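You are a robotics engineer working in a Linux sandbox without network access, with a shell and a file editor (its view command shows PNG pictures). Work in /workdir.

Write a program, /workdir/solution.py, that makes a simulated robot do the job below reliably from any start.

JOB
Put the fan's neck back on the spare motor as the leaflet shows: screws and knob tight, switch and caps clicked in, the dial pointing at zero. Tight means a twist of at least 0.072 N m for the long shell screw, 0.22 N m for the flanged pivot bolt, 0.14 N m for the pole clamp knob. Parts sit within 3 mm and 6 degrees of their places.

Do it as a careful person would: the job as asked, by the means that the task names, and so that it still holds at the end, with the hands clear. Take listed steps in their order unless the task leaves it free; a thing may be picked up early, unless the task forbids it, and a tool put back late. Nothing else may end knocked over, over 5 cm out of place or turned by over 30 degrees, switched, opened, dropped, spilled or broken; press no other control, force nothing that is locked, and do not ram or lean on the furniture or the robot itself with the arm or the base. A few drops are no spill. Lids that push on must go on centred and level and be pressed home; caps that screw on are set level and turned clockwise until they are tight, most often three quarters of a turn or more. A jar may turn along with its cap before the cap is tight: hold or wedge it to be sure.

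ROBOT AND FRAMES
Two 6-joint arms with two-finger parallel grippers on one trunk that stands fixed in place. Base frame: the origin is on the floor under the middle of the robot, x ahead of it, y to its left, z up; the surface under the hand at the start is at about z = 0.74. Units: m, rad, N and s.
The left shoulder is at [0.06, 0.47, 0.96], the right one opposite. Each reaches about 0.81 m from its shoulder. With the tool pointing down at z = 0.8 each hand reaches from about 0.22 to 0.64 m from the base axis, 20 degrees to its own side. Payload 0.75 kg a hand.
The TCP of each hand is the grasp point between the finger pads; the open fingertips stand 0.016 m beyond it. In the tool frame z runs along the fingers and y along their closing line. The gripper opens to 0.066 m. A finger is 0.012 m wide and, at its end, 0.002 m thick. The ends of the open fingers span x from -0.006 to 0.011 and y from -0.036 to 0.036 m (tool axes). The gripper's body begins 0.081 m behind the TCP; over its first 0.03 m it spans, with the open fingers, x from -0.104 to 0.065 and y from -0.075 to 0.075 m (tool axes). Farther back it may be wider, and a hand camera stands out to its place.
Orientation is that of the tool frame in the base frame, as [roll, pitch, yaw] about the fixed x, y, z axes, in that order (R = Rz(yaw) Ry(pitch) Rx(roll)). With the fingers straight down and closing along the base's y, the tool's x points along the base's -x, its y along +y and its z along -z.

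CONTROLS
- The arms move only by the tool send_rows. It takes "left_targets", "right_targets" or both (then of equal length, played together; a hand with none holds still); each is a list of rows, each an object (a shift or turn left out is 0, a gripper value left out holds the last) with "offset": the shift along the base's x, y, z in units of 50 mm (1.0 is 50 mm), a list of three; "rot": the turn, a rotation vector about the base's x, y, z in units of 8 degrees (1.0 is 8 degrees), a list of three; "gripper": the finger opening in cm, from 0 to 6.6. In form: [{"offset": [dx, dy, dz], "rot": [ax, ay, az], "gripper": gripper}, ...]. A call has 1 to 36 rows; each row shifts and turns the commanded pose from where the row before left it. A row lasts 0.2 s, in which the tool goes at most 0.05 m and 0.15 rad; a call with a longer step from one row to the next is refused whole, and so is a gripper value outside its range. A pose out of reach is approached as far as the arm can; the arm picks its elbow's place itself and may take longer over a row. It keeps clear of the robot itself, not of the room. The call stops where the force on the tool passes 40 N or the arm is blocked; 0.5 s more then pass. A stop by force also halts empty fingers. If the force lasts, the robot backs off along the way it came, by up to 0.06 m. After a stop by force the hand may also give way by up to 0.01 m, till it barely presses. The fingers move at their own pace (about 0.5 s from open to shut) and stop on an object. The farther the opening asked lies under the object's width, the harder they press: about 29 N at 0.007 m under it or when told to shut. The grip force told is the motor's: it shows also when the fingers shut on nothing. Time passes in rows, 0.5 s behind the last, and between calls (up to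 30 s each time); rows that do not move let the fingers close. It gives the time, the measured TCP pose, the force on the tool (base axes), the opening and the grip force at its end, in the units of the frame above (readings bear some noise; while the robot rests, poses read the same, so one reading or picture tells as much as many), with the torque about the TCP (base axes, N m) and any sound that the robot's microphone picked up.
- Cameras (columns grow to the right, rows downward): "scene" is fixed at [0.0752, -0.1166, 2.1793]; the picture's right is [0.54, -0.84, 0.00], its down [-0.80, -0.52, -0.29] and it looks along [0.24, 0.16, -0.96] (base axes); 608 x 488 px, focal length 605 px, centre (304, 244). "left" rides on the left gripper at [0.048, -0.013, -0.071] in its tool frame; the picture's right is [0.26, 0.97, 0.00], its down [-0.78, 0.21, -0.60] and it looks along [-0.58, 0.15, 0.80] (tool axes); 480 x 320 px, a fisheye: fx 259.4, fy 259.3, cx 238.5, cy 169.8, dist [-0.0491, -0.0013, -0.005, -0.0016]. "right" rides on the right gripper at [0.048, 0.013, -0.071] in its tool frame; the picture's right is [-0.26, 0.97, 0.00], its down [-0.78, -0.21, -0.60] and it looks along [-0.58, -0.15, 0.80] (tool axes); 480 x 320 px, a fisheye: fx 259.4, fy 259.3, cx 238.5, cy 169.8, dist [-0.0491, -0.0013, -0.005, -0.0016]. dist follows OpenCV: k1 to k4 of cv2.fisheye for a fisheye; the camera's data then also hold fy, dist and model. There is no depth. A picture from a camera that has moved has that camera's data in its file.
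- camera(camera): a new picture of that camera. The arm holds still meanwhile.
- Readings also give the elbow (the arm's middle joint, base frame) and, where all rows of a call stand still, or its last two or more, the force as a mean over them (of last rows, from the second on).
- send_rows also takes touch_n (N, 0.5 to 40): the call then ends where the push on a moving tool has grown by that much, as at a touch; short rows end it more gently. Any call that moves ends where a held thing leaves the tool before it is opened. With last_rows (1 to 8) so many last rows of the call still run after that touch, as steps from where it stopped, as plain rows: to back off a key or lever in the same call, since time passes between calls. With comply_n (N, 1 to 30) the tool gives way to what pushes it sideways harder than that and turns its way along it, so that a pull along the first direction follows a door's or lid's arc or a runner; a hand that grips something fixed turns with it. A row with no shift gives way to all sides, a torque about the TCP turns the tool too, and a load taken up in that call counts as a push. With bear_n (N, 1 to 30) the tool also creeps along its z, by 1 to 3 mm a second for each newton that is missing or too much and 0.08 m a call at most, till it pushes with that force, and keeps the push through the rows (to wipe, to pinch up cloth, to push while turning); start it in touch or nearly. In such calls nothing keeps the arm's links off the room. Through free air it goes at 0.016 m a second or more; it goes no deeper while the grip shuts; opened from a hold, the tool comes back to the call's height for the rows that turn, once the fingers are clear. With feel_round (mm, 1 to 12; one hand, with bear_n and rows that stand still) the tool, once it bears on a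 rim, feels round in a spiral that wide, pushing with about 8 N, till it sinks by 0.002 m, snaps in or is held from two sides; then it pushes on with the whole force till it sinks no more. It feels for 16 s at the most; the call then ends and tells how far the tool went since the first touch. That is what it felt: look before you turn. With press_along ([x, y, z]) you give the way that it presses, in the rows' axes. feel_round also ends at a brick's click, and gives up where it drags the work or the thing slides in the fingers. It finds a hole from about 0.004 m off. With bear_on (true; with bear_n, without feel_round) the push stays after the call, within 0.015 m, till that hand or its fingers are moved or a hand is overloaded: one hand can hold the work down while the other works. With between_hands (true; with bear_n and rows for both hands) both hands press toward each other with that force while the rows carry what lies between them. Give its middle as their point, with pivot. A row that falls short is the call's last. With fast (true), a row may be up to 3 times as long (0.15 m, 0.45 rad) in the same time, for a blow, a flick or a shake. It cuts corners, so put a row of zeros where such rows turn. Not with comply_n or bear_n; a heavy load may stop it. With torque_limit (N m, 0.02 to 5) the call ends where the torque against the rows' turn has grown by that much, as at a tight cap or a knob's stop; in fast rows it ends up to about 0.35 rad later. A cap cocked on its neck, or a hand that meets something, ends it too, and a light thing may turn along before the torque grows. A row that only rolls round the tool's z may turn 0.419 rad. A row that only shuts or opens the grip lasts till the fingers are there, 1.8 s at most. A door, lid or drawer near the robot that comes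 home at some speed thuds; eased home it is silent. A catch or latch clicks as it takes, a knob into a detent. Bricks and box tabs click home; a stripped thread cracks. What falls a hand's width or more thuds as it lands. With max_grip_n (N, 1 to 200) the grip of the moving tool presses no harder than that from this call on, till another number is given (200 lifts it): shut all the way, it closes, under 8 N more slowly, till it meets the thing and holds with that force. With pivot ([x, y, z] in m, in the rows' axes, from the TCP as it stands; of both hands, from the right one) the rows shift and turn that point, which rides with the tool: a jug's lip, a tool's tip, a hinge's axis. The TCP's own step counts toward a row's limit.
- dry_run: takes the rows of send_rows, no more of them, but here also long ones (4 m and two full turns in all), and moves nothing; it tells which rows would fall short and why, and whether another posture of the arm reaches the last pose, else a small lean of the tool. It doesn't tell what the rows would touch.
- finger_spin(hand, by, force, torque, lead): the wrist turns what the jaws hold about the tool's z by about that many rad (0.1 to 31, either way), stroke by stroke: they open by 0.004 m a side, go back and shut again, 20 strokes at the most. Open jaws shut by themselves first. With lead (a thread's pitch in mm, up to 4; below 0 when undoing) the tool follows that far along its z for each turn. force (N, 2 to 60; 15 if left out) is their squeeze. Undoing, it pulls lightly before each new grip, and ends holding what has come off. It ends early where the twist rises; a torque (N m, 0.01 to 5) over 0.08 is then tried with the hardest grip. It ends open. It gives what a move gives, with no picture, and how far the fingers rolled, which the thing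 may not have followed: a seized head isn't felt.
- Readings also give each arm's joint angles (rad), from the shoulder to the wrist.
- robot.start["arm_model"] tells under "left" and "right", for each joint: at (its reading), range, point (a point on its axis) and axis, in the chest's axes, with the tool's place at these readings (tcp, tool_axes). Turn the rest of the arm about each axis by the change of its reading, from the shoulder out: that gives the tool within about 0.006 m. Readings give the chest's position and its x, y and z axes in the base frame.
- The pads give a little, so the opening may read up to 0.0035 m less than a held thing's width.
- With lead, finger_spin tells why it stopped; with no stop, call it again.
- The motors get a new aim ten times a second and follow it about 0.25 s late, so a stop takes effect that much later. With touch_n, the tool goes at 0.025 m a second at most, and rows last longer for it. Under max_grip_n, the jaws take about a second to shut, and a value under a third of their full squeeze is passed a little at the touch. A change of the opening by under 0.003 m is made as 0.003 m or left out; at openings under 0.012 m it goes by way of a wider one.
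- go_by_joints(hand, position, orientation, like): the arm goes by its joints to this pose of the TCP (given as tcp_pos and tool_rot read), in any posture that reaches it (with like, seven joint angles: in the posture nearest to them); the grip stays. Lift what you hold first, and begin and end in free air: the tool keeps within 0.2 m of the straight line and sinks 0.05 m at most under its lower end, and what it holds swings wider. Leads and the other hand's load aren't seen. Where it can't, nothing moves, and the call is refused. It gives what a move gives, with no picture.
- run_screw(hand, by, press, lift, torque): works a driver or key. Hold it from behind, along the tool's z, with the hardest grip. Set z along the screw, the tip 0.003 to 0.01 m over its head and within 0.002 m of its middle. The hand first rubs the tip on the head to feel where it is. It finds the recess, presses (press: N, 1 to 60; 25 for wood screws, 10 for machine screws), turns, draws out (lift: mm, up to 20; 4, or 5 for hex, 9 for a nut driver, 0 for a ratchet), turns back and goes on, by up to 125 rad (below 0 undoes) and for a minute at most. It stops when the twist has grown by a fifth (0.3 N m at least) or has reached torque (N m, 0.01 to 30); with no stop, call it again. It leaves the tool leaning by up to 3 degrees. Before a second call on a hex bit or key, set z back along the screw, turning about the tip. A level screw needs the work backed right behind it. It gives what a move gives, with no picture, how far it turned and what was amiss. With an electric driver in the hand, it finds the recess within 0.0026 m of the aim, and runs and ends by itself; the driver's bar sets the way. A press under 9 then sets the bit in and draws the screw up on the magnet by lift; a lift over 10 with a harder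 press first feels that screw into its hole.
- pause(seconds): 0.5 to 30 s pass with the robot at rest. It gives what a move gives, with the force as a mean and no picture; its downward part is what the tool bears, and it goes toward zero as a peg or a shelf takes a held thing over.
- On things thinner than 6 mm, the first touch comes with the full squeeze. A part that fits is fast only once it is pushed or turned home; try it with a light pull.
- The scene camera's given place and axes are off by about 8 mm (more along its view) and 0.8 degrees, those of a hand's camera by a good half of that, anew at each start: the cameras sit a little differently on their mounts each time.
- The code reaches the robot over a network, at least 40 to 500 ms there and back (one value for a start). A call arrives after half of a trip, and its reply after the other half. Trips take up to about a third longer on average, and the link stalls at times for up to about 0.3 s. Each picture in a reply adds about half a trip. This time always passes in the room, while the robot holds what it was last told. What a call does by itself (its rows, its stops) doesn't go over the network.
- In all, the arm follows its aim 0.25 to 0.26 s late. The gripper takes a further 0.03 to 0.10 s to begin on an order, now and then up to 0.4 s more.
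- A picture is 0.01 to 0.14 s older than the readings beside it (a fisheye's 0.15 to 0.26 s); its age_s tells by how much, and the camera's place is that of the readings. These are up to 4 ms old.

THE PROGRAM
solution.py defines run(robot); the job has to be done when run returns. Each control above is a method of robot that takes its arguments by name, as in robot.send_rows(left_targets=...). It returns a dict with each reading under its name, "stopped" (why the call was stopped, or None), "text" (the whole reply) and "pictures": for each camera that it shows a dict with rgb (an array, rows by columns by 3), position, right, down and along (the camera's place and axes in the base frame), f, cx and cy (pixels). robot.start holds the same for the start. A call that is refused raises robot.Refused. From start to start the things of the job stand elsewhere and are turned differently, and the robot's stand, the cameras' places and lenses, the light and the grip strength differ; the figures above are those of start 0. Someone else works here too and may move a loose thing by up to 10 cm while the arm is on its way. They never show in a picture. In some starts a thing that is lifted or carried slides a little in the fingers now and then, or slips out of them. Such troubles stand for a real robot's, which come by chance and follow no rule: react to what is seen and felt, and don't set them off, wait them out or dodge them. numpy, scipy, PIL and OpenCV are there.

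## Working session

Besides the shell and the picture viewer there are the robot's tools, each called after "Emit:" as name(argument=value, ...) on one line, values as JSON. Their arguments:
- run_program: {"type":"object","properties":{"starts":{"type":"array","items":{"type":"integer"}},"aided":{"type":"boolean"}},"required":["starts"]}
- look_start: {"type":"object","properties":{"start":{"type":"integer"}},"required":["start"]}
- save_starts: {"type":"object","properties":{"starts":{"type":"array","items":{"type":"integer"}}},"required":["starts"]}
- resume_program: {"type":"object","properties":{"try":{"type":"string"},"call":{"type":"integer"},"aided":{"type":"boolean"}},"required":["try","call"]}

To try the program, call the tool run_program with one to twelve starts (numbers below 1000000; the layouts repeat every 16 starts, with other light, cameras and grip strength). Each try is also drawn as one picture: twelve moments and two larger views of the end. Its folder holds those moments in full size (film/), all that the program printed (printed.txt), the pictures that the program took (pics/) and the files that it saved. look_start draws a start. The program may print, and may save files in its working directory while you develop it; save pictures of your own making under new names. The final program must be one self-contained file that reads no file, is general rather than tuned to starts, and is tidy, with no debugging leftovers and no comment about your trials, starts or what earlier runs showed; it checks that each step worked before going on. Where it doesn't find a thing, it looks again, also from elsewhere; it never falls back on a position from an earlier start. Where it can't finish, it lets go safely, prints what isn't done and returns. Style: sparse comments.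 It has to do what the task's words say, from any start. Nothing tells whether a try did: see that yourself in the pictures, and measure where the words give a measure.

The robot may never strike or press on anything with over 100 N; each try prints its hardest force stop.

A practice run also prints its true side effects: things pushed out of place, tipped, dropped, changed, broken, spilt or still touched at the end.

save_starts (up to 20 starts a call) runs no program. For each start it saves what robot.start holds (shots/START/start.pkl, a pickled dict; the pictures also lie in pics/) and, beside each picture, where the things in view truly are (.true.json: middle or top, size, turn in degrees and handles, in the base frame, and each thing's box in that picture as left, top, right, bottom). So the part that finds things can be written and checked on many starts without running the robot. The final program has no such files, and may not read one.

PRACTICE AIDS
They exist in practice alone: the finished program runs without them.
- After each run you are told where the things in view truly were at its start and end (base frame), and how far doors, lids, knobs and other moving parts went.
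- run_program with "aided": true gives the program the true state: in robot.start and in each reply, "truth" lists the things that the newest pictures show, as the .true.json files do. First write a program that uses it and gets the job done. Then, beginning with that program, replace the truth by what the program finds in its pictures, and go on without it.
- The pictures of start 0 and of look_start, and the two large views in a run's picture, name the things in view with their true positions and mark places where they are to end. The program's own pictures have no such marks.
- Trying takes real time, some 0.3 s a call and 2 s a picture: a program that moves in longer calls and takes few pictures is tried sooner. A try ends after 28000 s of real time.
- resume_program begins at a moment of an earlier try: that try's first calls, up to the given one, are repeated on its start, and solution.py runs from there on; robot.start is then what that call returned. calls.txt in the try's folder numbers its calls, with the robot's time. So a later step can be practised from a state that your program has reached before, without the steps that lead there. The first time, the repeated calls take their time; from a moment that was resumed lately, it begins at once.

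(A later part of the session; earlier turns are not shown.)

```bash
cd /workdir; ls runs | tail -30; for r in 229 189 170 171 174 175 176 177; do echo == $r; grep -E "grasp +screwdriver|grasp screwdriver" runs/041_start$r/log.txt | cut -c1-130 | head -8; done
```

```text
039_start151
039_start152
039_start156
039_start165
039_start181
039_start197
040_start160
040_start161
040_start162
040_start163
040_start164
040_start166
040_start167
040_start168
040_start169
040_start172
040_start173
040_start213
041_start170
041_start171
041_start174
041_start175
041_start176
041_start177
041_start178
041_start179
041_start180
041_start188
041_start189
041_start229
== 229
   s -0.2,-0.2,2.9 Fz-11;   s -0.7,-0.3,5.9 Fz-10;   s 0.1,-0.0,10.8 Fz-9;   s 0.1,-0.1,16.0 Fz-9;   s 0.3,0.0,22.1 Fz-9;   s -1.2
763 1079s grasp screwdriver n 368 score 0.54 moved 0.1,-0.1,0.1 -0.1,0.0,-0.5 est-true 2.7,-3.2,0.2 tilt 0/87 yaw 39/113.0
777 1096s grasp screwdriver n 414 score 0.59 moved -0.4,0.9,-0.2 0.4,0.0,-0.0 est-true 2.8,-4.4,0.5 tilt 0/87 yaw 37/114.0
782 1108s grasp screwdriver n 416 score 0.50 moved 0.1,-0.0,0.2 0.1,-0.1,-0.2 est-true 3.3,3.7,0.2 tilt 0/87 yaw 147/-126.0
792 1116s grasp screwdriver n 414 score 0.50 moved 0.0,0.0,0.1 0.1,-0.0,0.0 est-true 2.7,3.9,0.6 tilt 0/87 yaw 147/-123.0
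814 1135s grasp screwdriver n 411 score 0.47 moved -0.1,0.1,-0.3 0.0,0.3,-0.2 est-true 5.0,-0.9,0.5 tilt 2/88 yaw 75/172.0
817 1140s grasp screwdriver n 415 score 0.52 moved 0.0,0.0,0.1 0.1,-0.0,0.1 est-true 3.7,3.4,0.7 tilt 0/87 yaw 141/-127.0
821 1144s grasp screwdriver n 414 score 0.53 moved -0.0,-0.1,0.0 -0.0,0.0,0.3 est-true 4.2,3.5,0.7 tilt 0/87 yaw 141/-129.0
== 189
   s -0.1,0.0,2.7 Fz-9;   s 0.3,0.0,6.1 Fz-10;   s -0.3,-0.1,11.5 Fz-9;   s -0.4,-0.3,16.2 Fz-9;   s 0.8,-0.4,22.4 Fz-10;   s -0.2
635 920s grasp screwdriver n 363 score 0.60 moved 0.2,0.2,-1.3 1.2,-1.8,-0.5 est-true 1.6,-2.9,0.9 tilt 2/87 yaw 38/80.0
645 934s grasp screwdriver n 407 score 0.50 moved -0.2,0.4,0.2 0.1,-0.3,0.2 est-true 4.1,-4.0,2.5 tilt 3/87 yaw 37/87.0
650 946s grasp screwdriver n 398 score 0.56 moved 0.1,-0.1,-0.8 -0.6,0.1,-0.7 est-true 4.6,3.2,0.7 tilt 2/87 yaw 137/-102.0
662 956s grasp screwdriver n 412 score 0.56 moved 0.1,-0.1,0.1 0.0,-0.1,-0.4 est-true 3.7,2.8,1.7 tilt 1/87 yaw 137/-112.0
682 972s grasp screwdriver n 407 score 0.65 moved 0.4,0.1,-0.0 0.0,-0.4,0.5 est-true 4.5,-3.7,0.8 tilt 3/89 yaw 44/104.0
685 978s grasp screwdriver n 404 score 0.57 moved -0.8,0.7,4.5 0.1,0.4,0.8 est-true 4.6,2.7,1.0 tilt 10/88 yaw 133/-70.0
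689 981s grasp screwdriver n 411 score 0.61 moved -0.0,0.0,-0.0 -0.0,0.1,0.1 est-true 4.2,2.9,0.9 tilt 9/88 yaw 133/-70.0
== 170
   s 0.0,-0.2,3.3 Fz-10;   s -0.2,-0.3,7.2 Fz-9;   s 0.0,-0.2,11.9 Fz-9;   s -0.1,-0.3,17.8 Fz-10;   s -0.5,-0.3,23.9 Fz-10;   s -
746 1252s grasp screwdriver n 363 score 0.49 moved 0.1,0.0,0.1 0.0,0.1,-0.7 est-true 1.3,-3.4,0.5 tilt 1/87 yaw 38/102.0
756 1267s grasp screwdriver n 425 score 0.54 moved -0.2,0.6,0.5 0.3,0.3,0.1 est-true 3.1,-3.8,0.8 tilt 1/87 yaw 36/106.0
761 1280s grasp screwdriver n 431 score 0.56 moved 0.1,-0.1,0.1 -0.0,-0.1,-0.8 est-true 3.9,3.8,1.3 tilt 1/87 yaw 141/-125.0
767 1286s grasp screwdriver n 429 score 0.53 moved 0.0,-0.0,0.0 0.0,-0.1,-0.3 est-true 4.2,3.9,0.8 tilt 0/87 yaw 140/-130.0
791 1310s grasp screwdriver n 429 score 0.60 moved -0.0,0.2,-0.2 0.2,0.2,0.6 est-true 3.7,-2.5,0.1 tilt 2/89 yaw 44/117.0
794 1317s grasp screwdriver n 430 score 0.54 moved 0.0,-0.0,0.1 0.0,-0.0,0.2 est-true 3.6,3.9,1.2 tilt 5/88 yaw 136/-79.0
804 1327s grasp screwdriver n 432 score 0.61 moved -0.0,0.0,0.1 0.0,0.0,0.1 est-true 4.7,3.8,0.3 tilt 6/87 yaw 136/-77.0
== 171
   s -0.4,-0.4,0.0 Fz-10;   s -0.4,-0.4,2.3 Fz-10;   s -0.5,-0.6,4.2 Fz-10;   s -0.7,-0.5,5.5 Fz-11;   s -1.1,-0.5,6.9 Fz-10;   s 
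648 862s grasp screwdriver n 362 score 0.43 moved 0.4,-0.1,0.3 -0.1,-0.3,-0.4 est-true 2.5,-3.0,1.9 tilt 1/87 yaw 38/96.0
656 874s grasp screwdriver n 419 score 0.56 moved -0.1,0.4,0.5 0.1,0.0,-0.3 est-true 2.9,-4.1,2.4 tilt 1/87 yaw 37/97.0
661 886s grasp screwdriver n 419 score 0.52 moved -0.0,0.0,-0.1 -0.0,0.0,-0.7 est-true 1.4,5.6,0.3 tilt 1/87 yaw 165/-116.0
673 895s grasp screwdriver n 422 score 0.48 moved -0.1,-0.0,0.2 0.1,0.1,-0.2 est-true 2.0,5.2,0.5 tilt 1/87 yaw 165/-101.0
695 912s grasp screwdriver n 422 score 0.46 moved -0.2,-0.0,0.0 -0.0,0.3,0.2 est-true 5.5,-1.0,0.8 tilt 2/88 yaw 75/143.0
698 918s grasp screwdriver n 422 score 0.60 moved -0.1,-0.0,0.1 0.0,0.1,0.0 est-true 2.8,4.6,1.4 tilt 1/87 yaw 157/-123.0
710 927s grasp screwdriver n 420 score 0.58 moved 0.0,-0.0,0.0 -0.0,-0.0,-0.1 est-true 1.6,4.7,0.4 tilt 1/87 yaw 156/-118.0
== 174
   s -0.0,-1.1,1.4 Fz-8;   s 0.6,-1.0,4.3 Fz-11;   s -0.3,-0.6,7.6 Fz-9;   s 0.3,-0.5,12.1 Fz-11;   s 0.2,-0.4,16.8 Fz-10;   s 0.5
797 1181s grasp screwdriver n 365 score 0.49 moved -0.2,0.2,-0.4 -0.2,-0.1,-0.1 est-true 1.2,-1.9,0.6 tilt 1/87 yaw 39/97.0
807 1196s grasp screwdriver n 420 score 0.66 moved -0.3,0.6,-0.1 0.2,0.1,-0.1 est-true 2.6,-3.3,-0.2 tilt 1/87 yaw 37/100.0
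812 1207s grasp screwdriver n 429 score 0.56 moved 0.0,0.1,0.1 0.1,0.0,0.2 est-true 3.2,4.0,1.7 tilt 1/87 yaw 147/-121.0
821 1216s grasp screwdriver n 416 score 0.61 moved 0.0,-0.0,-0.1 -0.1,-0.0,-0.3 est-true 2.4,3.8,0.3 tilt 1/87 yaw 147/-121.0
854 1245s grasp screwdriver n 416 score 0.69 moved -0.1,0.4,0.0 0.4,0.2,0.2 est-true 2.3,-4.0,0.4 tilt 2/88 yaw 31/87.0
857 1252s grasp screwdriver n 427 score 0.61 moved 0.1,-0.0,-0.0 -0.0,-0.1,0.0 est-true 3.1,4.2,0.9 tilt 0/87 yaw 141/-136.0
866 1261s grasp screwdriver n 421 score 0.60 moved 0.0,-0.1,0.0 -0.1,-0.0,-0.0 est-true 3.8,3.8,0.6 tilt 0/87 yaw 141/-136.0
== 175
   s 0.6,-0.0,4.6 Fz-9;   s 0.7,0.0,9.2 Fz-9;   s 0.7,0.0,15.1 Fz-9;   s 0.4,-0.0,21.5 Fz-9;   s 0.6,0.0,29.2 Fz-9;   s 0.1,-0.2,3
826 1282s grasp screwdriver n 364 score 0.57 moved 0.0,0.1,-0.0 -0.0,0.0,-0.5 est-true 1.9,-2.3,2.0 tilt 1/87 yaw 39/103.0
840 1301s grasp screwdriver n 406 score 0.47 moved -0.0,0.6,0.5 0.5,0.1,-0.3 est-true 2.8,-3.8,-0.1 tilt 1/87 yaw 38/100.0
845 1313s grasp screwdriver n 411 score 0.51 moved 0.0,-0.1,0.0 -0.0,-0.0,-0.9 est-true 3.5,4.7,0.2 tilt 1/87 yaw 147/-133.0
853 1322s grasp screwdriver n 408 score 0.50 moved -0.0,-0.0,0.1 0.0,0.0,-0.3 est-true 3.0,4.0,0.5 tilt 0/87 yaw 147/-126.0
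881 1350s grasp screwdriver n 404 score 0.62 moved -0.5,0.7,-0.0 0.8,0.7,0.9 est-true 1.9,-3.9,-0.5 tilt 1/87 yaw 25/92.0
884 1357s grasp screwdriver n 414 score 0.60 moved 0.1,-0.0,-0.1 -0.0,-0.1,-0.0 est-true 3.2,4.5,-0.2 tilt 0/86 yaw 141/-134.0
887 1360s grasp screwdriver n 413 score 0.59 moved -0.0,0.0,-0.0 -0.0,0.0,0.1 est-true 3.3,4.0,0.6 tilt 0/86 yaw 141/-131.0
== 176
   s -0.2,-0.0,3.6 Fz-10;   s 1.2,-0.8,9.7 Fz-10;   s -0.2,-1.1,14.9 Fz-9;   s 0.3,-1.0,20.9 Fz-10;   s 0.5,0.8,29.2 Fz-9;   s -0.
755 1256s grasp screwdriver n 360 score 0.42 moved 0.1,0.1,0.0 0.0,0.1,-0.3 est-true 1.9,-2.7,1.1 tilt 1/87 yaw 39/105.0
766 1274s grasp screwdriver n 440 score 0.59 moved 0.3,0.2,-0.0 0.5,-0.0,0.5 est-true 2.8,-3.3,0.5 tilt 1/87 yaw 38/105.0
771 1286s grasp screwdriver n 435 score 0.60 moved 0.1,0.1,-0.1 0.1,-0.1,-0.4 est-true 2.5,4.8,0.4 tilt 1/87 yaw 148/-123.0
776 1292s grasp screwdriver n 435 score 0.58 moved 0.0,-0.1,0.1 0.0,-0.0,-0.6 est-true 3.4,4.4,0.5 tilt 1/87 yaw 147/-118.0
803 1322s grasp screwdriver n 439 score 0.68 moved -0.2,0.7,0.1 0.8,0.3,0.4 est-true 2.1,-4.1,-0.0 tilt 1/87 yaw 18/85.0
806 1330s grasp screwdriver n 436 score 0.61 moved 0.1,0.0,-0.1 -0.0,-0.1,-0.2 est-true 3.1,4.3,1.5 tilt 0/87 yaw 141/-132.0
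818 1343s grasp screwdriver n 437 score 0.60 moved -0.0,-0.0,-0.1 -0.0,0.0,-0.0 est-true 3.9,5.0,-0.4 tilt 0/87 yaw 142/-127.0
== 177
   s -0.5,-0.2,2.5 Fz-10;   s -0.1,-0.2,7.2 Fz-9;   s -0.6,-0.2,13.1 Fz-9;   s -0.4,-0.2,19.8 Fz-8;   s -0.3,-0.4,26.8 Fz-9;   s 0
116 225s grasp screwdriver n 324 score 0.10 moved -0.2,-0.2,0.6 -3.2,2.7,-0.4 est-true 1.2,-4.6,88.5 tilt 3/87 yaw 12/106.0
125 233s grasp screwdriver n 340 score 0.10 moved -0.1,-2.9,1.1 -21.4,-0.5,-1.6 est-true 2.6,-5.1,88.3 tilt 20/88 yaw 10/125.0
134 242s grasp screwdriver n 286 score 0.11 moved 0.0,1.4,0.6 3.2,-2.3,0.5 est-true 3.2,-0.8,87.3 tilt 6/88 yaw 12/127.0
143 250s grasp screwdriver n 253 score 0.11 moved 0.5,-1.3,-0.6 -21.5,-3.5,3.0 est-true 3.6,-3.4,86.6 tilt 20/88 yaw 15/125.0
152 259s grasp screwdriver n 298 score 0.11 moved -0.2,1.1,0.7 0.6,-0.2,0.2 est-true 2.6,-0.7,87.8 tilt 3/88 yaw 12/120.0
161 268s grasp screwdriver n 249 score 0.11 moved -0.8,2.4,-5.4 19.7,4.8,1.5 est-true 2.0,0.1,81.3 tilt 22/88 yaw 12/119.0
170 276s grasp screwdriver n 347 score 0.12 moved -2.0,8.1,-1.7 -9.9,1.9,8.3 est-true 1.3,5.2,84.6 tilt 8/88 yaw 20/123.0
```

```bash
cd /workdir; cat src/a_geom.py; cat dev/ed.py
```

```text
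import collections
import contextlib
import copy
import functools
import itertools

import cv2
import numpy as np
from scipy import ndimage
from scipy.spatial import ConvexHull

MM = 0.001
DEG = np.pi / 180
TABLE = 0.74
EX, EY, EZ = np.eye(3)


# ---------------------------------------------------------------- poses

def norm(v):
    return float(np.linalg.norm(v))


def unit(v):
    v = np.asarray(v, float)
    return v / (np.linalg.norm(v, axis=-1, keepdims=True) + 1e-12)


def rot(w):
    return cv2.Rodrigues(np.asarray(w, float))[0]


def rotvec(R):
    w = np.array([R[2, 1] - R[1, 2], R[0, 2] - R[2, 0], R[1, 0] - R[0, 1]]) / 2
    s, c = norm(w), (np.trace(R) - 1) / 2
    if s < 1e-4:
        return w if c > 0 else cv2.Rodrigues(np.ascontiguousarray(R))[0].ravel()
    return w * np.arctan2(s, c) / s


def pose(p=(0, 0, 0), R=None):
    T = np.eye(4)
    T[:3, 3] = p
    if R is not None:
        T[:3, :3] = R
    return T


def shift(x=0.0, y=0.0, z=0.0):
    """A translation given in millimetres."""
    return pose(np.array([x, y, z]) * MM)


def turn(axis, degrees):
    return pose(R=rot(np.asarray(axis) * degrees * DEG))


def inv(T):
    return pose(-T[:3, :3].T @ T[:3, 3], T[:3, :3].T)


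def apply(T, points):
    return np.asarray(points) @ T[:3, :3].T + T[:3, 3]


def exp(x):
    return pose(x[:3], rot(x[3:6]))


def log(T):
    return np.r_[T[:3, 3], rotvec(T[:3, :3])]


def about(point, w):
    R = rot(w)
    return pose(point - R @ point, R)


def skew(v):
    return np.array([[0, -v[2], v[1]], [v[2], 0, -v[0]], [-v[1], v[0], 0]])


def adjoint(T):
    R = T[:3, :3]
    A = np.zeros((6, 6))
    A[:3, :3] = A[3:, 3:] = R
    A[:3, 3:] = skew(T[:3, 3]) @ R
    return A


def spread(mm, degrees):
    """Covariance of a pose from standard deviations along and about its axes."""
    return np.diag(np.r_[np.ones(3) * mm * MM, np.ones(3) * degrees * DEG] ** 2)


def heading(v):
    return np.arctan2(v[1], v[0]) / DEG


def angle(a, b):
    return np.arccos(np.clip(unit(a) @ unit(b), -1, 1)) / DEG


def wrap(degrees, period=360):
    return (degrees + period / 2) % period - period / 2


# ---------------------------------------------------------------- solids (sizes in millimetres)

GRAZE = 0.15 * MM


def line(a, b, step=1.0):
    """Samples of an edge: rows of point and tangent."""
    a, b = np.array(a, float), np.array(b, float)
    n = max(1, round(norm(b - a) / step))
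    s = (np.arange(n)[:, None] + 0.5) / n
    return np.hstack([(a + s * (b - a)) * MM, np.tile(unit(b - a), (n, 1))])


def outline(corners, step=1.0):
    return np.vstack([line(a, b, step) for a, b in zip(corners, np.roll(corners, -1, 0))])


def circle(r, z, x=0.0, y=0.0):
    n = max(16, round(2 * np.pi * r))
    a = (np.arange(n) + 0.5) * 2 * np.pi / n
    c, s, o = np.cos(a), np.sin(a), np.zeros(n)
    return np.stack([(x + r * c) * MM, (y + r * s) * MM, o + z * MM, -s, c, o], 1)


def moved(T, edges):
    return np.hstack([apply(T, edges[:, :3]), edges[:, 3:] @ T[:3, :3].T])


def span(planes, origin, rays):
    """Where rays from one origin enter and leave a convex set of planes."""
    rate = rays @ planes[:, :3].T
    rate[np.abs(rate) < 1e-9] = 1e-9
    t = -(planes[:, :3] @ origin + planes[:, 3]) / rate
    return np.maximum(np.where(rate < 0, t, 0).max(1), 0), np.where(rate > 0, t, 9).min(1)


class Hull:
    def __init__(self, corners, drawn=True):
        self.corners = np.array(corners, float) * MM
        hull = ConvexHull(self.corners)
        self.planes = np.unique(hull.equations.round(7), axis=0)
        edges = [np.zeros((0, 6))]
        for i, j in itertools.product(range(len(hull.simplices)), range(3)):
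            k = hull.neighbors[i, j]
            if drawn and k > i and hull.equations[i, :3] @ hull.equations[k, :3] < 0.95:
                edges.append(line(*self.corners[np.delete(hull.simplices[i], j)] / MM))
        self.creases = np.vstack(edges)

    def edges(self, eye):
        return self.creases

    def hit(self, origin, rays):
        near, far = span(self.planes + [0, 0, 0, GRAZE], origin, rays)
        return np.where(near < far, near, np.inf)

    def distance(self, points):
        return (points @ self.planes[:, :3].T + self.planes[:, 3]).max(-1)


def box(x, y, z, drawn=True):
    """Each side is a (from, to) pair, or a width about zero."""
    sides = [s if isinstance(s, tuple) else (-s / 2, s / 2) for s in (x, y, z)]
    return Hull(list(itertools.product(*sides)), drawn)


class Lathe:
    """A closed (radius, height) profile turned about z; half keeps only the side with that sign of x."""

    CELL = 0.1

    def __init__(self, profile, place=None, half=0, drawn=True):
        P = np.array(profile, float)
        self.place = np.eye(4) if place is None else place
        self.back, self.half, self.drawn = inv(self.place), half, drawn
        r, low, high = P[:, 0].max(), P[:, 1].min(), P[:, 1].max()
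        self.bound = box((-r * (half <= 0), r * (half >= 0)), 2 * r, (low, high), False)
        self.corners = apply(self.place, self.bound.corners)
        self.low = low - 1
        solid = np.zeros((int((high - low + 2) / self.CELL), int((r + 1) / self.CELL)), np.uint8)
        cv2.fillPoly(solid, [np.round((P - [0, self.low]) / self.CELL).astype(np.int32)], 1)
        outer, inner = (cv2.distanceTransform(m, cv2.DIST_L2, 5) for m in (1 - solid, solid))
        self.field = (outer - inner + solid) * self.CELL * MM
        creases, bends, walls = [np.zeros((0, 6))], [np.zeros((0, 10))], []
        for a, b, c in zip(np.roll(P, 1, 0), P, np.roll(P, -1, 0)):
            if b[0] > 0 and angle(b - a, c - b) > 32:
                creases.append(circle(*b))
            elif b[0] > 0:
                ring = circle(*b)
                bends.append(np.hstack([ring, np.tile(np.r_[b - a, c - b], (len(ring), 1))]))
            if abs(c[1] - b[1]) > 0.01 and b[0] + c[0] > 0:
                walls.append(line([b[0], 0, b[1]], [c[0], 0, c[1]]))
        if half:
            creases += [outline([(0, s * p[0], p[1]) for p in P]) for s in (1, -1)]
        self.creases, self.bends, self.walls = np.vstack(creases), np.vstack(bends), np.vstack(walls)

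    def edges(self, eye):
        if not self.drawn:
            return np.zeros((0, 6))
        e = apply(self.back, eye)
        r, z, dr, dz = self.walls[:, [0, 2, 3, 5]].T
        cos = (r + dr / dz * (e[2] - z)) / (np.hypot(e[0], e[1]) + 1e-9)
        ok = np.abs(cos) < 0.98
        B = self.bends
        out, up = ((e[:2] - B[:, :2]) * unit(B[:, :2])).sum(1), e[2] - B[:, 2]
        found = [self.creases, B[(B[:, 7] * out - B[:, 6] * up) * (B[:, 9] * out - B[:, 8] * up) < 0, :6]]
        for side in (1, -1):
            a = np.arctan2(e[1], e[0]) + side * np.arccos(cos[ok])
            c, s = np.cos(a), np.sin(a)
            points = np.stack([r[ok] * c, r[ok] * s, z[ok]], 1)
            normals = np.stack([dz[ok] * c, dz[ok] * s, -dr[ok]], 1)
            found.append(np.hstack([points, unit(np.cross(normals, points - e))]))
        found = np.vstack(found)
        return moved(self.place, found[found[:, 0] * self.half >= 0])

    def inner_distance(self, x, y, z):
        rows, cols = self.field.shape
        u, v = np.sqrt(x * x + y * y) / (self.CELL * MM), (z / MM - self.low) / self.CELL
        i, j = np.clip(v, 0, rows - 1), np.minimum(u, cols - 1)
        beyond = np.sqrt((u - j) ** 2 + (v - i) ** 2) * (self.CELL * MM)
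        return self.field[(i + 0.5).astype(np.int32), (j + 0.5).astype(np.int32)] + beyond

    def hit(self, origin, rays):
        origin, rays = apply(self.back, origin), rays @ self.place[:3, :3]
        near, far = span(self.bound.planes + [0, 0, 0, GRAZE], origin, rays)
        depth = np.full(len(rays), np.inf)
        ids = np.flatnonzero(near < far)
        t = near[ids]
        while len(ids):
            d = self.inner_distance(*(origin + rays[ids] * t[:, None]).T)
            inside = d < -GRAZE
            depth[ids[inside]] = t[inside]
            t = t + np.maximum(0.8 * d, 0) + 0.6 * MM
            on = ~inside & (t < far[ids])
            ids, t = ids[on], t[on]
        return depth

    def distance(self, points):
        p = apply(self.back, points)
        d = self.inner_distance(p[..., 0], p[..., 1], p[..., 2])
        return np.maximum(d, -self.half * p[..., 0]) if self.half else d


class Squarish(Lathe):
    """A lathe with rounded squares for sections, and lines drawn round it at some heights."""

    def __init__(self, profile, power, lines):
        super().__init__(profile)
        a = np.linspace(0, 2 * np.pi, 97)
        section = np.stack([np.cos(a), np.sin(a), 0 * a], 1)
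        section /= np.linalg.norm(section, power, axis=1, keepdims=True)
        r, _, z = np.vstack([line([a[0], 0, a[1]], [b[0], 0, b[1]]) for a, b in zip(profile, profile[1:])])[:, :3].T
        self.power, self.skin = power, r[:, None, None] * section + z[:, None, None] * EZ
        self.normals = unit(np.cross(*np.gradient(ndimage.gaussian_filter1d(self.skin, 1, 0), axis=(0, 1))))
        self.lines = [outline((np.interp(h * MM, z, r) * section[1:] / MM + h * EZ)) for h in lines]

    def inner_distance(self, x, y, z):
        return super().inner_distance((np.abs(x) ** self.power + np.abs(y) ** self.power) ** (1 / self.power), 0, z)

    def edges(self, eye):
        found = list(self.lines)
        grid = np.dstack([self.skin, self.normals, (self.normals * (self.skin - eye)).sum(-1)])
        for a, b in ((grid[:-1], grid[1:]), (grid[:, :-1], grid[:, 1:])):
            for sign in (1, -1):
                rim = (sign * a[..., 6] < 0) & (sign * b[..., 6] > 0)
                at = a[rim] + (b - a)[rim] * a[rim][:, 6:] / (a - b)[rim][:, 6:]
                found.append(np.hstack([at[:, :3], unit(np.cross(at[:, 3:6], at[:, :3] - eye))]))
        return np.vstack(found)


def tube(outer, z0, z1, inner=0.0, place=None, drawn=True):
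    return Lathe([(inner, z0), (outer, z0), (outer, z1), (inner, z1)], place, drawn=drawn)


class Shape:
    """Solids, and marks: further edges drawn on them."""

    def __init__(self, solids, marks=()):
        self.solids, self.marks = solids, list(marks)
        self.lows, self.highs = np.array([(s.corners.min(0), s.corners.max(0)) for s in solids]).transpose(1, 0, 2)
        self.low, self.high = self.lows.min(0), self.highs.max(0)
        self.middle = (self.low + self.high) / 2
        self.radius = norm(self.high - self.low) / 2

    def hit(self, origin, rays):
        middles, sizes = (self.lows + self.highs) / 2 - origin, (self.highs - self.lows) / 2
        passing = np.maximum(middles @ rays.T, 0) ** 2 > (middles ** 2 - sizes ** 2).sum(1)[:, None]
        depth = np.full(len(rays), np.inf)
        for solid, ids in zip(self.solids, map(np.flatnonzero, passing)):
            if len(ids):
                depth[ids] = np.minimum(depth[ids], solid.hit(origin, rays[ids]))
        return depth

    def distance(self, points):
        return np.min([s.distance(points) for s in self.solids], 0)

    def edges(self, eye):
        return np.vstack([s.edges(eye) for s in self.solids] + self.marks)

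    def __add__(self, other):
        return Shape(self.solids + other.solids, self.marks + other.marks)
import re
def sub(f,a,b,cnt=1):
    f='/workdir/'+(f if '/' in f else __import__('glob').glob('/workdir/src/'+f+'_*')[0][9:]); s=open(f).read(); assert a in s,('missing',a[:60]); open(f,'w').write(s.replace(a,b) if cnt==0 else s.replace(a,b,cnt))
def put(f,name,text):
    """Replaces the def/class of that name (at the indentation of text)."""
    f='/workdir/'+(f if '/' in f else __import__('glob').glob('/workdir/src/'+f+'_*')[0][9:]); s=open(f).read()
    m=re.search(r'^( *)(def|class) %s\b.*\n(?:(?:\1 .*)?\n)*'%name,s,re.M); assert m,name
    old=m.group(0); tail=old[len(old.rstrip('\n')):]
    open(f,'w').write(s[:m.start()]+(text.strip('\n')+tail if text.strip() else '')+s[m.end():])
```

```bash
cd /workdir; cat src/b_shapes.py src/c_vision.py
```

```text
# ---------------------------------------------------------------- what the things look like

# In the cradle's frame, whose origin lies on the table under the pivot post.
TOP = (-290, 385), (-900, 625)
SCREW_HOLES = dict(screw1=shift(45.2, -172, 4), screw2=shift(45.2, -200, 4))
KNOB_HOLE = shift(45.2, -263.7, 15.6)
DRIVER_HOLE = shift(10.8, -358, 6) @ turn(EZ, 12)


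def lying(z):
    """Lays a lathe's axis along x at height z; its own x then points down."""
    return shift(z=z) @ turn(EY, 90)


def cradle_shape():
    plate, seat, cheek, gap, side, step, saddle = 9.4, 55.8, 71.9, 19.9, 33.0, 40.1, (-167.4, -145.7)
    solids = [
        box((-175.3, step), 91.0, (0, plate)),
        box((step, 181.0), (-71.6, 87.4), (0, plate)),
        box((-99.5, -44.5), 59.0, (plate, 45.4)),
        box(saddle, 2 * gap, (plate, seat), False),
        box(saddle, (gap, side), (plate, cheek)),
        box(saddle, (-side, -gap), (plate, cheek)),
        box((-13.5, 13.1), 30.8, (plate, 48.5)),
    ]
    marks = [circle(3.7, plate + 0.3, x, y) for x in (-129.6, 20.5) for y in (-37.9, 37.9)]
    marks += [line((x, -gap, seat), (x, gap, seat)) for x in saddle]
    return Shape(solids, marks)


def motor_shape():
    under, lug_top, mount, axis = 48.5, 57.7, 26.4, shift(115, 0, 75.5) @ turn(EX, 90)
    section = [(a * x, b * z) for a in (1, -1) for b in (1, -1) for x, z in ((1, 0.38), (0.82, 0.82), (0.38, 1))]
    return Shape([
        tube(18.8, under, lug_top),
        box((10.0, mount), 28.0, (under, lug_top), False),
        tube(7.3, lug_top, 79.2, 3.2),
        box((mount, 51.5), (-33.2, 28.8), (47.9, 102.2)),
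        Hull([(115 + r * x, y, 75.5 + r * z) for x, z in section for y, r in ((-63, 66), (58, 60), (82, 44))], False),
        tube(20, 60, 82, place=axis, drawn=False),
        tube(5, 60, 143, place=axis, drawn=False),
        box((170, 205), (15, 55), (55, 95), False),
    ])


def stands_shape():
    rack_top, block_top, tray, rail, rails, seat_top = 26.1, 70.0, 5.8, 6.4, (-172.0, -127.3), 12.2
    solids = [
        box((28.2, 62.1), (-284.6, -154.9), (0, rack_top)),
        box((-13.7, 35.9), (-382.9, -333.4), (0, block_top)),
        box((-183.5, -116.2), (-154.7, -95.3), (0, tray)),
        box(rails, (-140.8, -135.6), (tray, rail)),
        box(rails, (-114.0, -108.8), (tray, rail)),
        box((-139.7, -109.6), (-374.7, -344.7), (0, seat_top)),
        box((-208.4, -191.0), (-319.7, -280.2), (0, 8.8)),
    ]
    row = 45.2
    marks = [circle(3.1, rack_top, row, -229.7), circle(3.0, rack_top, row, -263.7),
             circle(4.0, block_top, 11.1, -358.1), circle(5.5, seat_top, -124.6, -359.8)]
    return Shape(solids, marks)


def surroundings_shape():
    """The walls, and the other fan with its propeller and leaflet."""
    return Shape([
        box((-500, 500), (645, 800), (0, 900), False),
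        box((385, 500), (-1300, 800), (0, 900), False),
        tube(105, 0, 36, place=shift(-142, -746), drawn=False),
        box((-290, 200), (-1300, -905), (0, 450), False),
        Hull([(x, y, z) for y in (-1100, -675) for x, z in ((175, 0), (310, 270), (385, 270), (385, 0))], False),
    ])


def driver_shape():
    handle = [(0, 99.5), (4.6, 99.6), (8, 100.5), (10.6, 102.5), (12.6, 105.5), (13.1, 110.5), (12.2, 116.5), (12, 122.5), (13.2, 130.4),
              (15, 140.2), (15.8, 150), (16.1, 165), (16.1, 194), (14.4, 199), (10.7, 202), (3.8, 204), (0, 204.1)]
    return Shape([Lathe([(0, 0), (0.8, 0), (3, 5), (3, 100), (0, 100)]), Squarish(handle, 2.7, (126, 188.3))])


def hand_shape():
    """A hand that holds the screwdriver."""
    fingers = [Hull(s.corners / MM + [0, 14 * side, 0], False) for side in (1, -1) for s in finger_shape(side, 1.5).solids]
    boxes = ((38, 68), 60, (-100, -63)), ((-35, 35), 154, (-115, -81)), ((-108, 0), 60, (-135, -81)), (78, 78, (-240, -100))
    return Shape(fingers + [box(*sides, False) for sides in boxes])


def leaflet_shape():
    return Shape([Hull([(x, y, z) for y in (-210, 210) for x, z in ((-96.5, 0), (35, 266), (96.5, 266), (96.5, 0))])])


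def lower_shape():
    rim, floor, outer, inner, top, eye, lobe = 29.9, 9.5, 48.8, 45.8, 29.5, 71.7, 17.9
    end, pipe, bore, post, under, fence = -107.3, 19.5, 16.5, 35.1, 20.5, 14.9
    bowl = Lathe([(0, 0), (33.2, 0), (44.4, 12), (outer, 24), (outer, rim), (inner, rim), (44, 20), (39.1, floor), (0, floor)])
    lip, lip_end = 13.0, end + 2
    trough = Lathe([(lip, end), (pipe, end), (pipe, -44), (bore, -44), (bore, lip_end), (lip, lip_end)], lying(rim), 1)
    thick, thin, hole, shoulder, post_top = 5.2, 4.4, 2.2, rim, 33.4
    posts = [Lathe([(hole, floor), (thick, floor), (thick, shoulder), (thin, shoulder), (thin, post_top), (hole, post_top)],
                   shift(y=y)) for y in (-post, post)]
    web = 12.9
    solids = [bowl, trough, tube(lobe, under, top, 8.4, shift(eye)), box((46, eye - 12), 2 * web, (under, top), False)]
    marks = [line((47, y, top), (eye - 13, y, top)) for y in (-web, web)]
    wall, square, apart, length, width = 0.9, 15.3, 26.6, 8.0, 17.5
    for x, a, b in ((-apart, length, width), (0, square, square), (apart, length, width)):
        for s in (1, -1):
            solids.append(box((x + s * a, x + s * (a + wall)), 2 * b, (floor, fence), False))
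            solids.append(box((x - a - wall, x + a + wall), (s * b, s * (b + wall)), (floor, fence), False))
        for w, z in ((0, floor), (0, fence), (wall, fence)):
            marks.append(outline([(x - a - w, -b - w, z), (x + a + w, -b - w, z), (x + a + w, b + w, z), (x - a - w, b + w, z)]))
    return Shape(solids + posts, marks)


def upper_shape():
    top, hole, end, pipe, post = 30.3, 3.9, -106.1, 19.4, 34.8
    dome = Lathe([(45, 0), (48, 0), (47.9, 8), (45.5, 15), (42.2, 21), (38.2, 26), (34, 28.5), (27, top), (hole, top),
                  (hole, 28), (27, 28), (40, 19)])
    trough = Lathe([(13, end), (pipe, end), (pipe, -42), (16, -42), (16, end + 2), (13, end + 2)], lying(0), -1)
    boss, bore, boss_top = 7.1, 3.2, 29.5
    solids = [tube(boss, 22, boss_top, bore, shift(y=y)) for y in (-post, post)]
    solids += [tube(8.3, 22, 36.4, 5.7, shift(31.0)), tube(7.2, 17, 31.0, 3.5, shift(-79.5))]
    return Shape([dome, trough] + solids)


def switch_shape():
    side, height = 27.5, 27.7
    tabs = [outline([apply(turn(EZ, a), [14.2, y + dy, z]) for dy, z in ((-2, 13.8), (2, 13.8), (2, 24), (-2, 24))])
            for a in range(0, 360, 90) for y in (-6, 6)]
    return Shape([box(side, side, (0, height)), tube(2.9, height, 61.5)], tabs)


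def dial_shape():
    deck = 12.6
    stripe = outline([(x, y, 23) for x, y in ((4.5, -1.4), (16, -1.4), (16, 1.4), (4.5, 1.4))])
    return Shape([tube(17.0, 0, deck), box(32.7, 6.4, (deck, 22.9))], [stripe])


def bush_shape():
    neck, hole = 6.3, 3.2
    return Shape([tube(4.9, 0, neck, hole), tube(8.0, neck, 17.8, hole)])


def bolt_shape():
    return Shape([tube(2.3, 0, 23.8), tube(10.4, 23.8, 25.3), tube(4.7, 25.3, 29.3)])


def knob_shape():
    neck, under, top = 11.0, 16.2, 26.2
    marks = [outline([turn(EZ, 22.5 * i)[:3, 0] * (13.8, 15.9)[i % 2] + z * EZ for i in range(16)]) for z in (under, top)]
    return Shape([tube(2.4, 0, neck), tube(5.4, neck, under), tube(13.4, under, top, drawn=False)], marks)


def screw_shape():
    neck, head = 40.0, 4.4
    return Shape([tube(2.4, 0, neck), Lathe([(0, neck), (head, neck), (head, 42.9), (3.5, 43.9), (0, 43.9)])])


def ring_shape():
    return Shape([tube(18.8, 0, 8.1, 8.9)])


def washer_shape():
    return Shape([tube(13.8, 0, 4.1, 8.5)])


def cap_shape():
    r = 17.3
    return Shape([Lathe([(0, 0), (r, 0), (r, 11.8), (15.5, 14.0), (0, 14.0)])])


def capacitor_shape():
    return Shape([box(31.7, 13.6, (0, 29.7))])


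def terminal_shape():
    return Shape([box(31.3, 13.4, (0, 23.7))])


def sleeve_shape():
    half = 26.5
    return Shape([tube(15.9, -half, half, 13.0)])


def finger_shape(side, grow=0.0):
    """One finger in the tool's frame, with the jaws shut."""
    near, far, near_z, far_z, thick = 8.6, -3.4, 15.4, 15.3, 1.8
    tip_y, root_near, root_far, root_in, root_out, root_side = -0.2, 19.7, -9.0, 5.2, 26.0, 20.0
    blade = [(near, tip_y, near_z), (far, tip_y, far_z), (near, tip_y + thick, near_z), (far, tip_y + thick, far_z),
             (root_near, root_in, -41), (root_far, root_in, -41), (root_side, root_out, -41), (root_far, root_out, -41)]
    knuckle = [(x, y, z) for y in (4.5, 24.5) for x, z in ((-7, -41), (21, -40.5), (27, -45), (30, -53), (27, -66), (-11, -66))]
    solids = []
    for corners in (np.array(blade), np.array(knuckle)):
        corners = np.vstack([corners + np.array(c) * grow for c in itertools.product((-1, 1), repeat=3)]) if grow else corners
        solids.append(Hull(corners * [1, side, 1], drawn=not solids and not grow))
    return Shape(solids)


# ---------------------------------------------------------------- pictures

GAMMA = 2.2
BINS = 8
DRAWS = np.random.default_rng(0).standard_normal((1500, 6))
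DRAWS[0] = 0
WIDE_SEARCH = dict(blurs=(8, 4, 2, 1), reaches=(5, 3, 2, 1.5))


def frame_of(data):
    U, _, V = np.linalg.svd(np.array([data["right"], data["down"], data["along"]]).T)
    return pose(data["position"], U @ V)


class Picture:
    """A fisheye picture. T is the camera's pose; blockers are shapes that ride with it."""

    def __init__(self, data):
        self.rgb = np.ascontiguousarray(data["rgb"])
        self.f, self.c, self.k = np.array([data["f"], data["fy"]]), np.array([data["cx"], data["cy"]]), data["dist"]
        self.T = frame_of(data)
        self.light = cv2.GaussianBlur(cv2.LUT(self.rgb, (np.arange(256, dtype="f4") / 255) ** GAMMA), (0, 0), 0.6)
        self.size = np.array(self.rgb.shape[1::-1])
        self.blockers, self.maps = [], {}

    def stretch(self, theta):
        u, k = np.minimum(theta, 1.35) ** 2, self.k
        return 1 + u * (k[0] + u * (k[1] + u * (k[2] + u * k[3])))

    def project(self, X):
        r = np.hypot(X[..., 0], X[..., 1]) + 1e-12
        theta = np.arctan2(r, X[..., 2])
        return X[..., :2] * (theta * self.stretch(theta) / r)[..., None] * self.f + self.c

    def rays(self, uv):
        m = (np.asarray(uv, float) - self.c) / self.f
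        theta = r = np.linalg.norm(m, axis=-1, keepdims=True) + 1e-12
        for _ in range(10):
            theta = r / self.stretch(theta)
        return np.concatenate([m / r * np.sin(theta), np.cos(theta)], -1)

    def inside(self, uv, margin=3):
        return ((uv > margin) & (uv < self.size - 1 - margin)).all(-1) & (((uv - self.c) ** 2).sum(-1) < self.f[0] ** 2)

    def flow(self, X):
        """How the pixels of points move with a twist given in the camera's frame."""
        G = np.stack([self.project(X + e * 1e-6) - self.project(X - e * 1e-6) for e in np.eye(3)], -1) / 2e-6
        return np.concatenate([G, np.cross(X[:, None], G)], -1)

    def edge_map(self, blur):
        """Edge strength, 0 to 255, for each direction of the gradient."""
        if 0 not in self.maps:
            image = cv2.GaussianBlur(self.rgb.astype("f4"), (0, 0), 0.7)
            gx, gy = cv2.Scharr(image, -1, 1, 0, scale=1 / 32), cv2.Scharr(image, -1, 0, 1, scale=1 / 32)
            ones = np.ones((1, 3), "f4")
            power, phase = cv2.cartToPolar(cv2.transform(gx * gx - gy * gy, ones), cv2.transform(2 * gx * gy, ones))
            strength = power / (power + 20 + 0.7 * cv2.blur(power, (7, 7)))
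            turns = np.arange(BINS, dtype="f4") * np.float32(2 * np.pi / BINS)
            self.maps[0] = np.array([(255 * strength * np.maximum(0, np.cos(phase - a)) ** 2).astype("u1") for a in turns])
        if blur not in self.maps:
            disc = cv2.getStructuringElement(cv2.MORPH_ELLIPSE, (2 * blur + 1,) * 2)
            self.maps[blur] = np.array([cv2.GaussianBlur(cv2.dilate(m, disc), (0, 0), 0.8 * blur) for m in self.maps[0]])
        return self.maps[blur]

    def support(self, uv, normals, blur):
        """Edge strength under pixels (..., n, 2) whose edges have the given normals (n, 2)."""
        bins = np.round(np.arctan2(normals[..., 1], normals[..., 0]) * BINS / np.pi).astype(np.int32) % BINS
        u, v = (np.clip(uv[..., i] + 0.5, 0, self.size[i] - 1).astype(np.int32) for i in (0, 1))
        return self.edge_map(blur).take((bins * self.size[1] + v) * self.size[0] + u)

    def match(self, uv, normals, reach):
        """The offset of the likeliest edge along each normal, and how clear it is."""
        offsets = np.arange(-reach - 1, reach + 1.01, 0.5)
        along = normals[:, None, ::-1] * [1, -1]
        line_ = uv[:, None] + offsets[:, None] * normals[:, None]
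        a, b, c = (cv2.remap(self.light, (line_ + s * along).astype("f4"), None, cv2.INTER_CUBIC, borderMode=cv2.BORDER_REPLICATE)
                   for s in (-1, 0, 1))
        mean = (a + b + c) / 3
        change = mean[:, 2:] - mean[:, :-2]
        across, aside = np.linalg.norm(change, axis=-1), np.linalg.norm(c - a, axis=-1)[:, 2:-2] / 2
        shown = np.linalg.norm(change * (np.maximum(mean[:, 1:-1], 0) + 0.003) ** (1 / GAMMA - 1), axis=-1)[:, 1:-1] * 255 / GAMMA
        before, here, after = across[:, :-2], across[:, 1:-1], across[:, 2:]
        merit = ((here > before) & (here >= after) & (here > 2 * aside) & (shown > 3)) * np.sqrt(shown)
        best = np.arange(len(uv)), (merit * np.exp(-0.85 * (offsets[2:-2] / reach) ** 2)).argmax(1)
        bend = np.minimum(before[best] - 2 * here[best] + after[best], -1e-7)
        clear = (merit[best] > 0) * shown[best] / (shown[best] + 10)
        return np.where(clear > 0, offsets[2:-2][best[1]] + 0.25 * (before[best] - after[best]) / bend, 0), clear

    def hidden(self, X, others):
        """Which points (camera frame) lie behind one of the others, given as (shape, pose in the room)."""
        depth, rays, out = np.linalg.norm(X, axis=1), unit(X), np.zeros(len(X), bool)
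        for shape, C in self.blockers + [(s, inv(self.T) @ T) for s, T in others]:
            middle = apply(C, shape.middle)
            nearest = np.clip(rays @ middle, 0, depth)[:, None] * rays
            ids = np.flatnonzero(~out & (((nearest - middle) ** 2).sum(1) < shape.radius ** 2))
            if len(ids):
                out[ids] = shape.hit(inv(C)[:3, 3], rays[ids] @ C[:3, :3]) < depth[ids] - 0.5 * MM
        return out

    def depth_map(self, backdrop, others):
        """How far each pixel sees, or zero where it doesn't end on the backdrop."""
        u, v = np.meshgrid(*(np.arange(1.5, n, 4) for n in self.size))
        rays = self.rays(np.stack([u.ravel(), v.ravel()], 1))
        seen = [(s, inv(self.T) @ T) for s, T in [backdrop, *others]] + self.blockers
        depths = np.array([shape.hit(inv(C)[:3, 3], rays @ C[:3, :3]) for shape, C in seen], "f4")
        depth = np.where(depths[0] < depths.min(0) + 2 * MM, depths[0], 0).reshape(u.shape)
        depth = cv2.erode(depth, cv2.getStructuringElement(cv2.MORPH_CROSS, (3, 3)))
        return cv2.resize(depth, tuple(self.size.tolist()), interpolation=cv2.INTER_NEAREST)

    def pixels(self, points, depth):
        """Which points of the room show, their pixels as indices, and how far off they are."""
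        X = apply(inv(self.T).astype("f4"), points.astype("f4"))
        far = np.sqrt((X * X).sum(1))
        ids = np.flatnonzero((far < 0.5) & (X[:, 2] > 0.5 * far))
        uv = self.project(X[ids])
        u, v = np.clip(uv + 0.5, 0, self.size - 1).astype(int).T
        shown = self.inside(uv) & (depth[v, u] > far[ids] - 6 * MM)
        return ids[shown], (v[shown], u[shown]), far[ids[shown]]

    def tints(self, bare):
        """For each pixel how unlike wood it is, how red and how bright, given pixels that mostly show the bare table."""
        r, g, b = cv2.split(cv2.GaussianBlur(GAMMA * np.log(self.rgb.astype("f4") + 4), (0, 0), 0.7))
        warm, blue, bright = (v - np.median(v[bare]) for v in (r - g, b - g, g))
        grey, red = blue - 0.6 * warm, warm + 0.6 * blue
        return np.dstack([np.clip(np.maximum((grey - 0.08) / 0.4, (red - 0.07) / 0.2), 0, 1), red, bright])

    def visible(self, shape, T, others, apart=2.0):
        """Edge samples of a shape at pose T that this picture can show, some pixels apart."""
        C = inv(self.T) @ T
        eye = inv(C)[:3, 3]
        edges = shape.edges(eye)
        X = apply(C, edges[:, :3])
        uv = self.project(X)
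        length = np.linalg.norm(self.project(X + edges[:, 3:] @ C[:3, :3].T * MM) - uv, axis=1)
        ids = np.flatnonzero((np.diff(np.floor(np.cumsum(np.r_[0, np.minimum(length / apart, 1)]))) > 0) & self.inside(uv))
        ids = ids[~self.hidden(X[ids], others)]
        if len(ids):
            ids = ids[shape.hit(eye, unit(edges[ids, :3] - eye)) > np.linalg.norm(X[ids], axis=1) - 0.1 * MM]
        return edges[ids]

    def trace(self, edges, T):
        """Pixels and normals of edge samples, and the pixels' flow with a twist in the shape's own frame."""
        C = inv(self.T) @ T
        X = apply(C, edges[:, :3])
        uv = self.project(X)
        tangents = unit(self.project(X + edges[:, 3:] @ C[:3, :3].T * 1e-5) - uv)
        return uv, tangents[:, ::-1] * [1, -1], self.flow(X) @ adjoint(C)


class Fit:
    """Lays a shape on the edges in pictures, starting from pose T with covariance cov in the shape's frame."""

    def __init__(self, shape, T, cov, pictures, others, blurs=(1,), reaches=(3, 2, 1.5)):
        self.T, self.information, self.score, self.count = T, np.zeros((6, 6)), 0.0, 0
        values, vectors = np.linalg.eigh(cov)
        root = vectors * np.sqrt(np.maximum(values, 0))
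        views = self.views(shape, pictures, others)
        for stage, blur in enumerate(blurs if views else ()):
            self.search(views, root * 0.45 ** stage, blur, 0.004 * (stage == 0))
        if views and max(np.abs(p.trace(e[:1], T)[0] - p.trace(e[:1], self.T)[0]).max() for p, e in views) > 3:
            views = self.views(shape, pictures, others)
        for reach in reaches if views else ():
            self.descend(views, reach, T, cov)

    def views(self, shape, pictures, others):
        found = [(p, p.visible(shape, self.T, others)) for p in pictures]
        return [(p, edges) for p, edges in found if len(edges) > 5]

    def search(self, views, root, blur, penalty):
        twists = (DRAWS @ root.T).astype("f4")
        every = 1 + sum(len(edges) for _, edges in views) // 300
        total, count = 0, 0
        for picture, edges in views:
            uv, normals, flow = picture.trace(edges[::every], self.T)
            tried = (twists @ flow.reshape(-1, 6).T.astype("f4")).reshape(len(twists), -1, 2) + uv.astype("f4")
            total, count = total + picture.support(tried, normals, blur).sum(1), count + len(uv)
        self.T = self.T @ exp(twists[np.argmax(total / (255 * count) - penalty * (DRAWS ** 2).sum(1))].astype(float))

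    def descend(self, views, reach, start, cov):
        rows = []
        for picture, edges in views:
            uv, normals, flow = picture.trace(edges, self.T)
            rows.append(np.c_[np.einsum("ni,nij->nj", normals, flow), np.stack(picture.match(uv, normals, reach), 1)])
        rows = np.vstack(rows)
        J, offset, clear = rows[:, :6], rows[:, 6], rows[:, 7]
        back, step = log(inv(self.T) @ start), np.zeros(6)
        for _ in range(4):
            weight = clear / (1 + ((offset - J @ step) / (0.3 * reach)) ** 2)
            self.information = J.T @ (J * weight[:, None])
            step = back + np.linalg.solve(np.eye(6) + cov @ self.information, cov @ J.T @ (weight * (offset - J @ back)))
        self.T, self.count = self.T @ exp(step), len(rows)
        self.score = float(np.mean(clear * (np.abs(offset - J @ step) < 0.8)))
```

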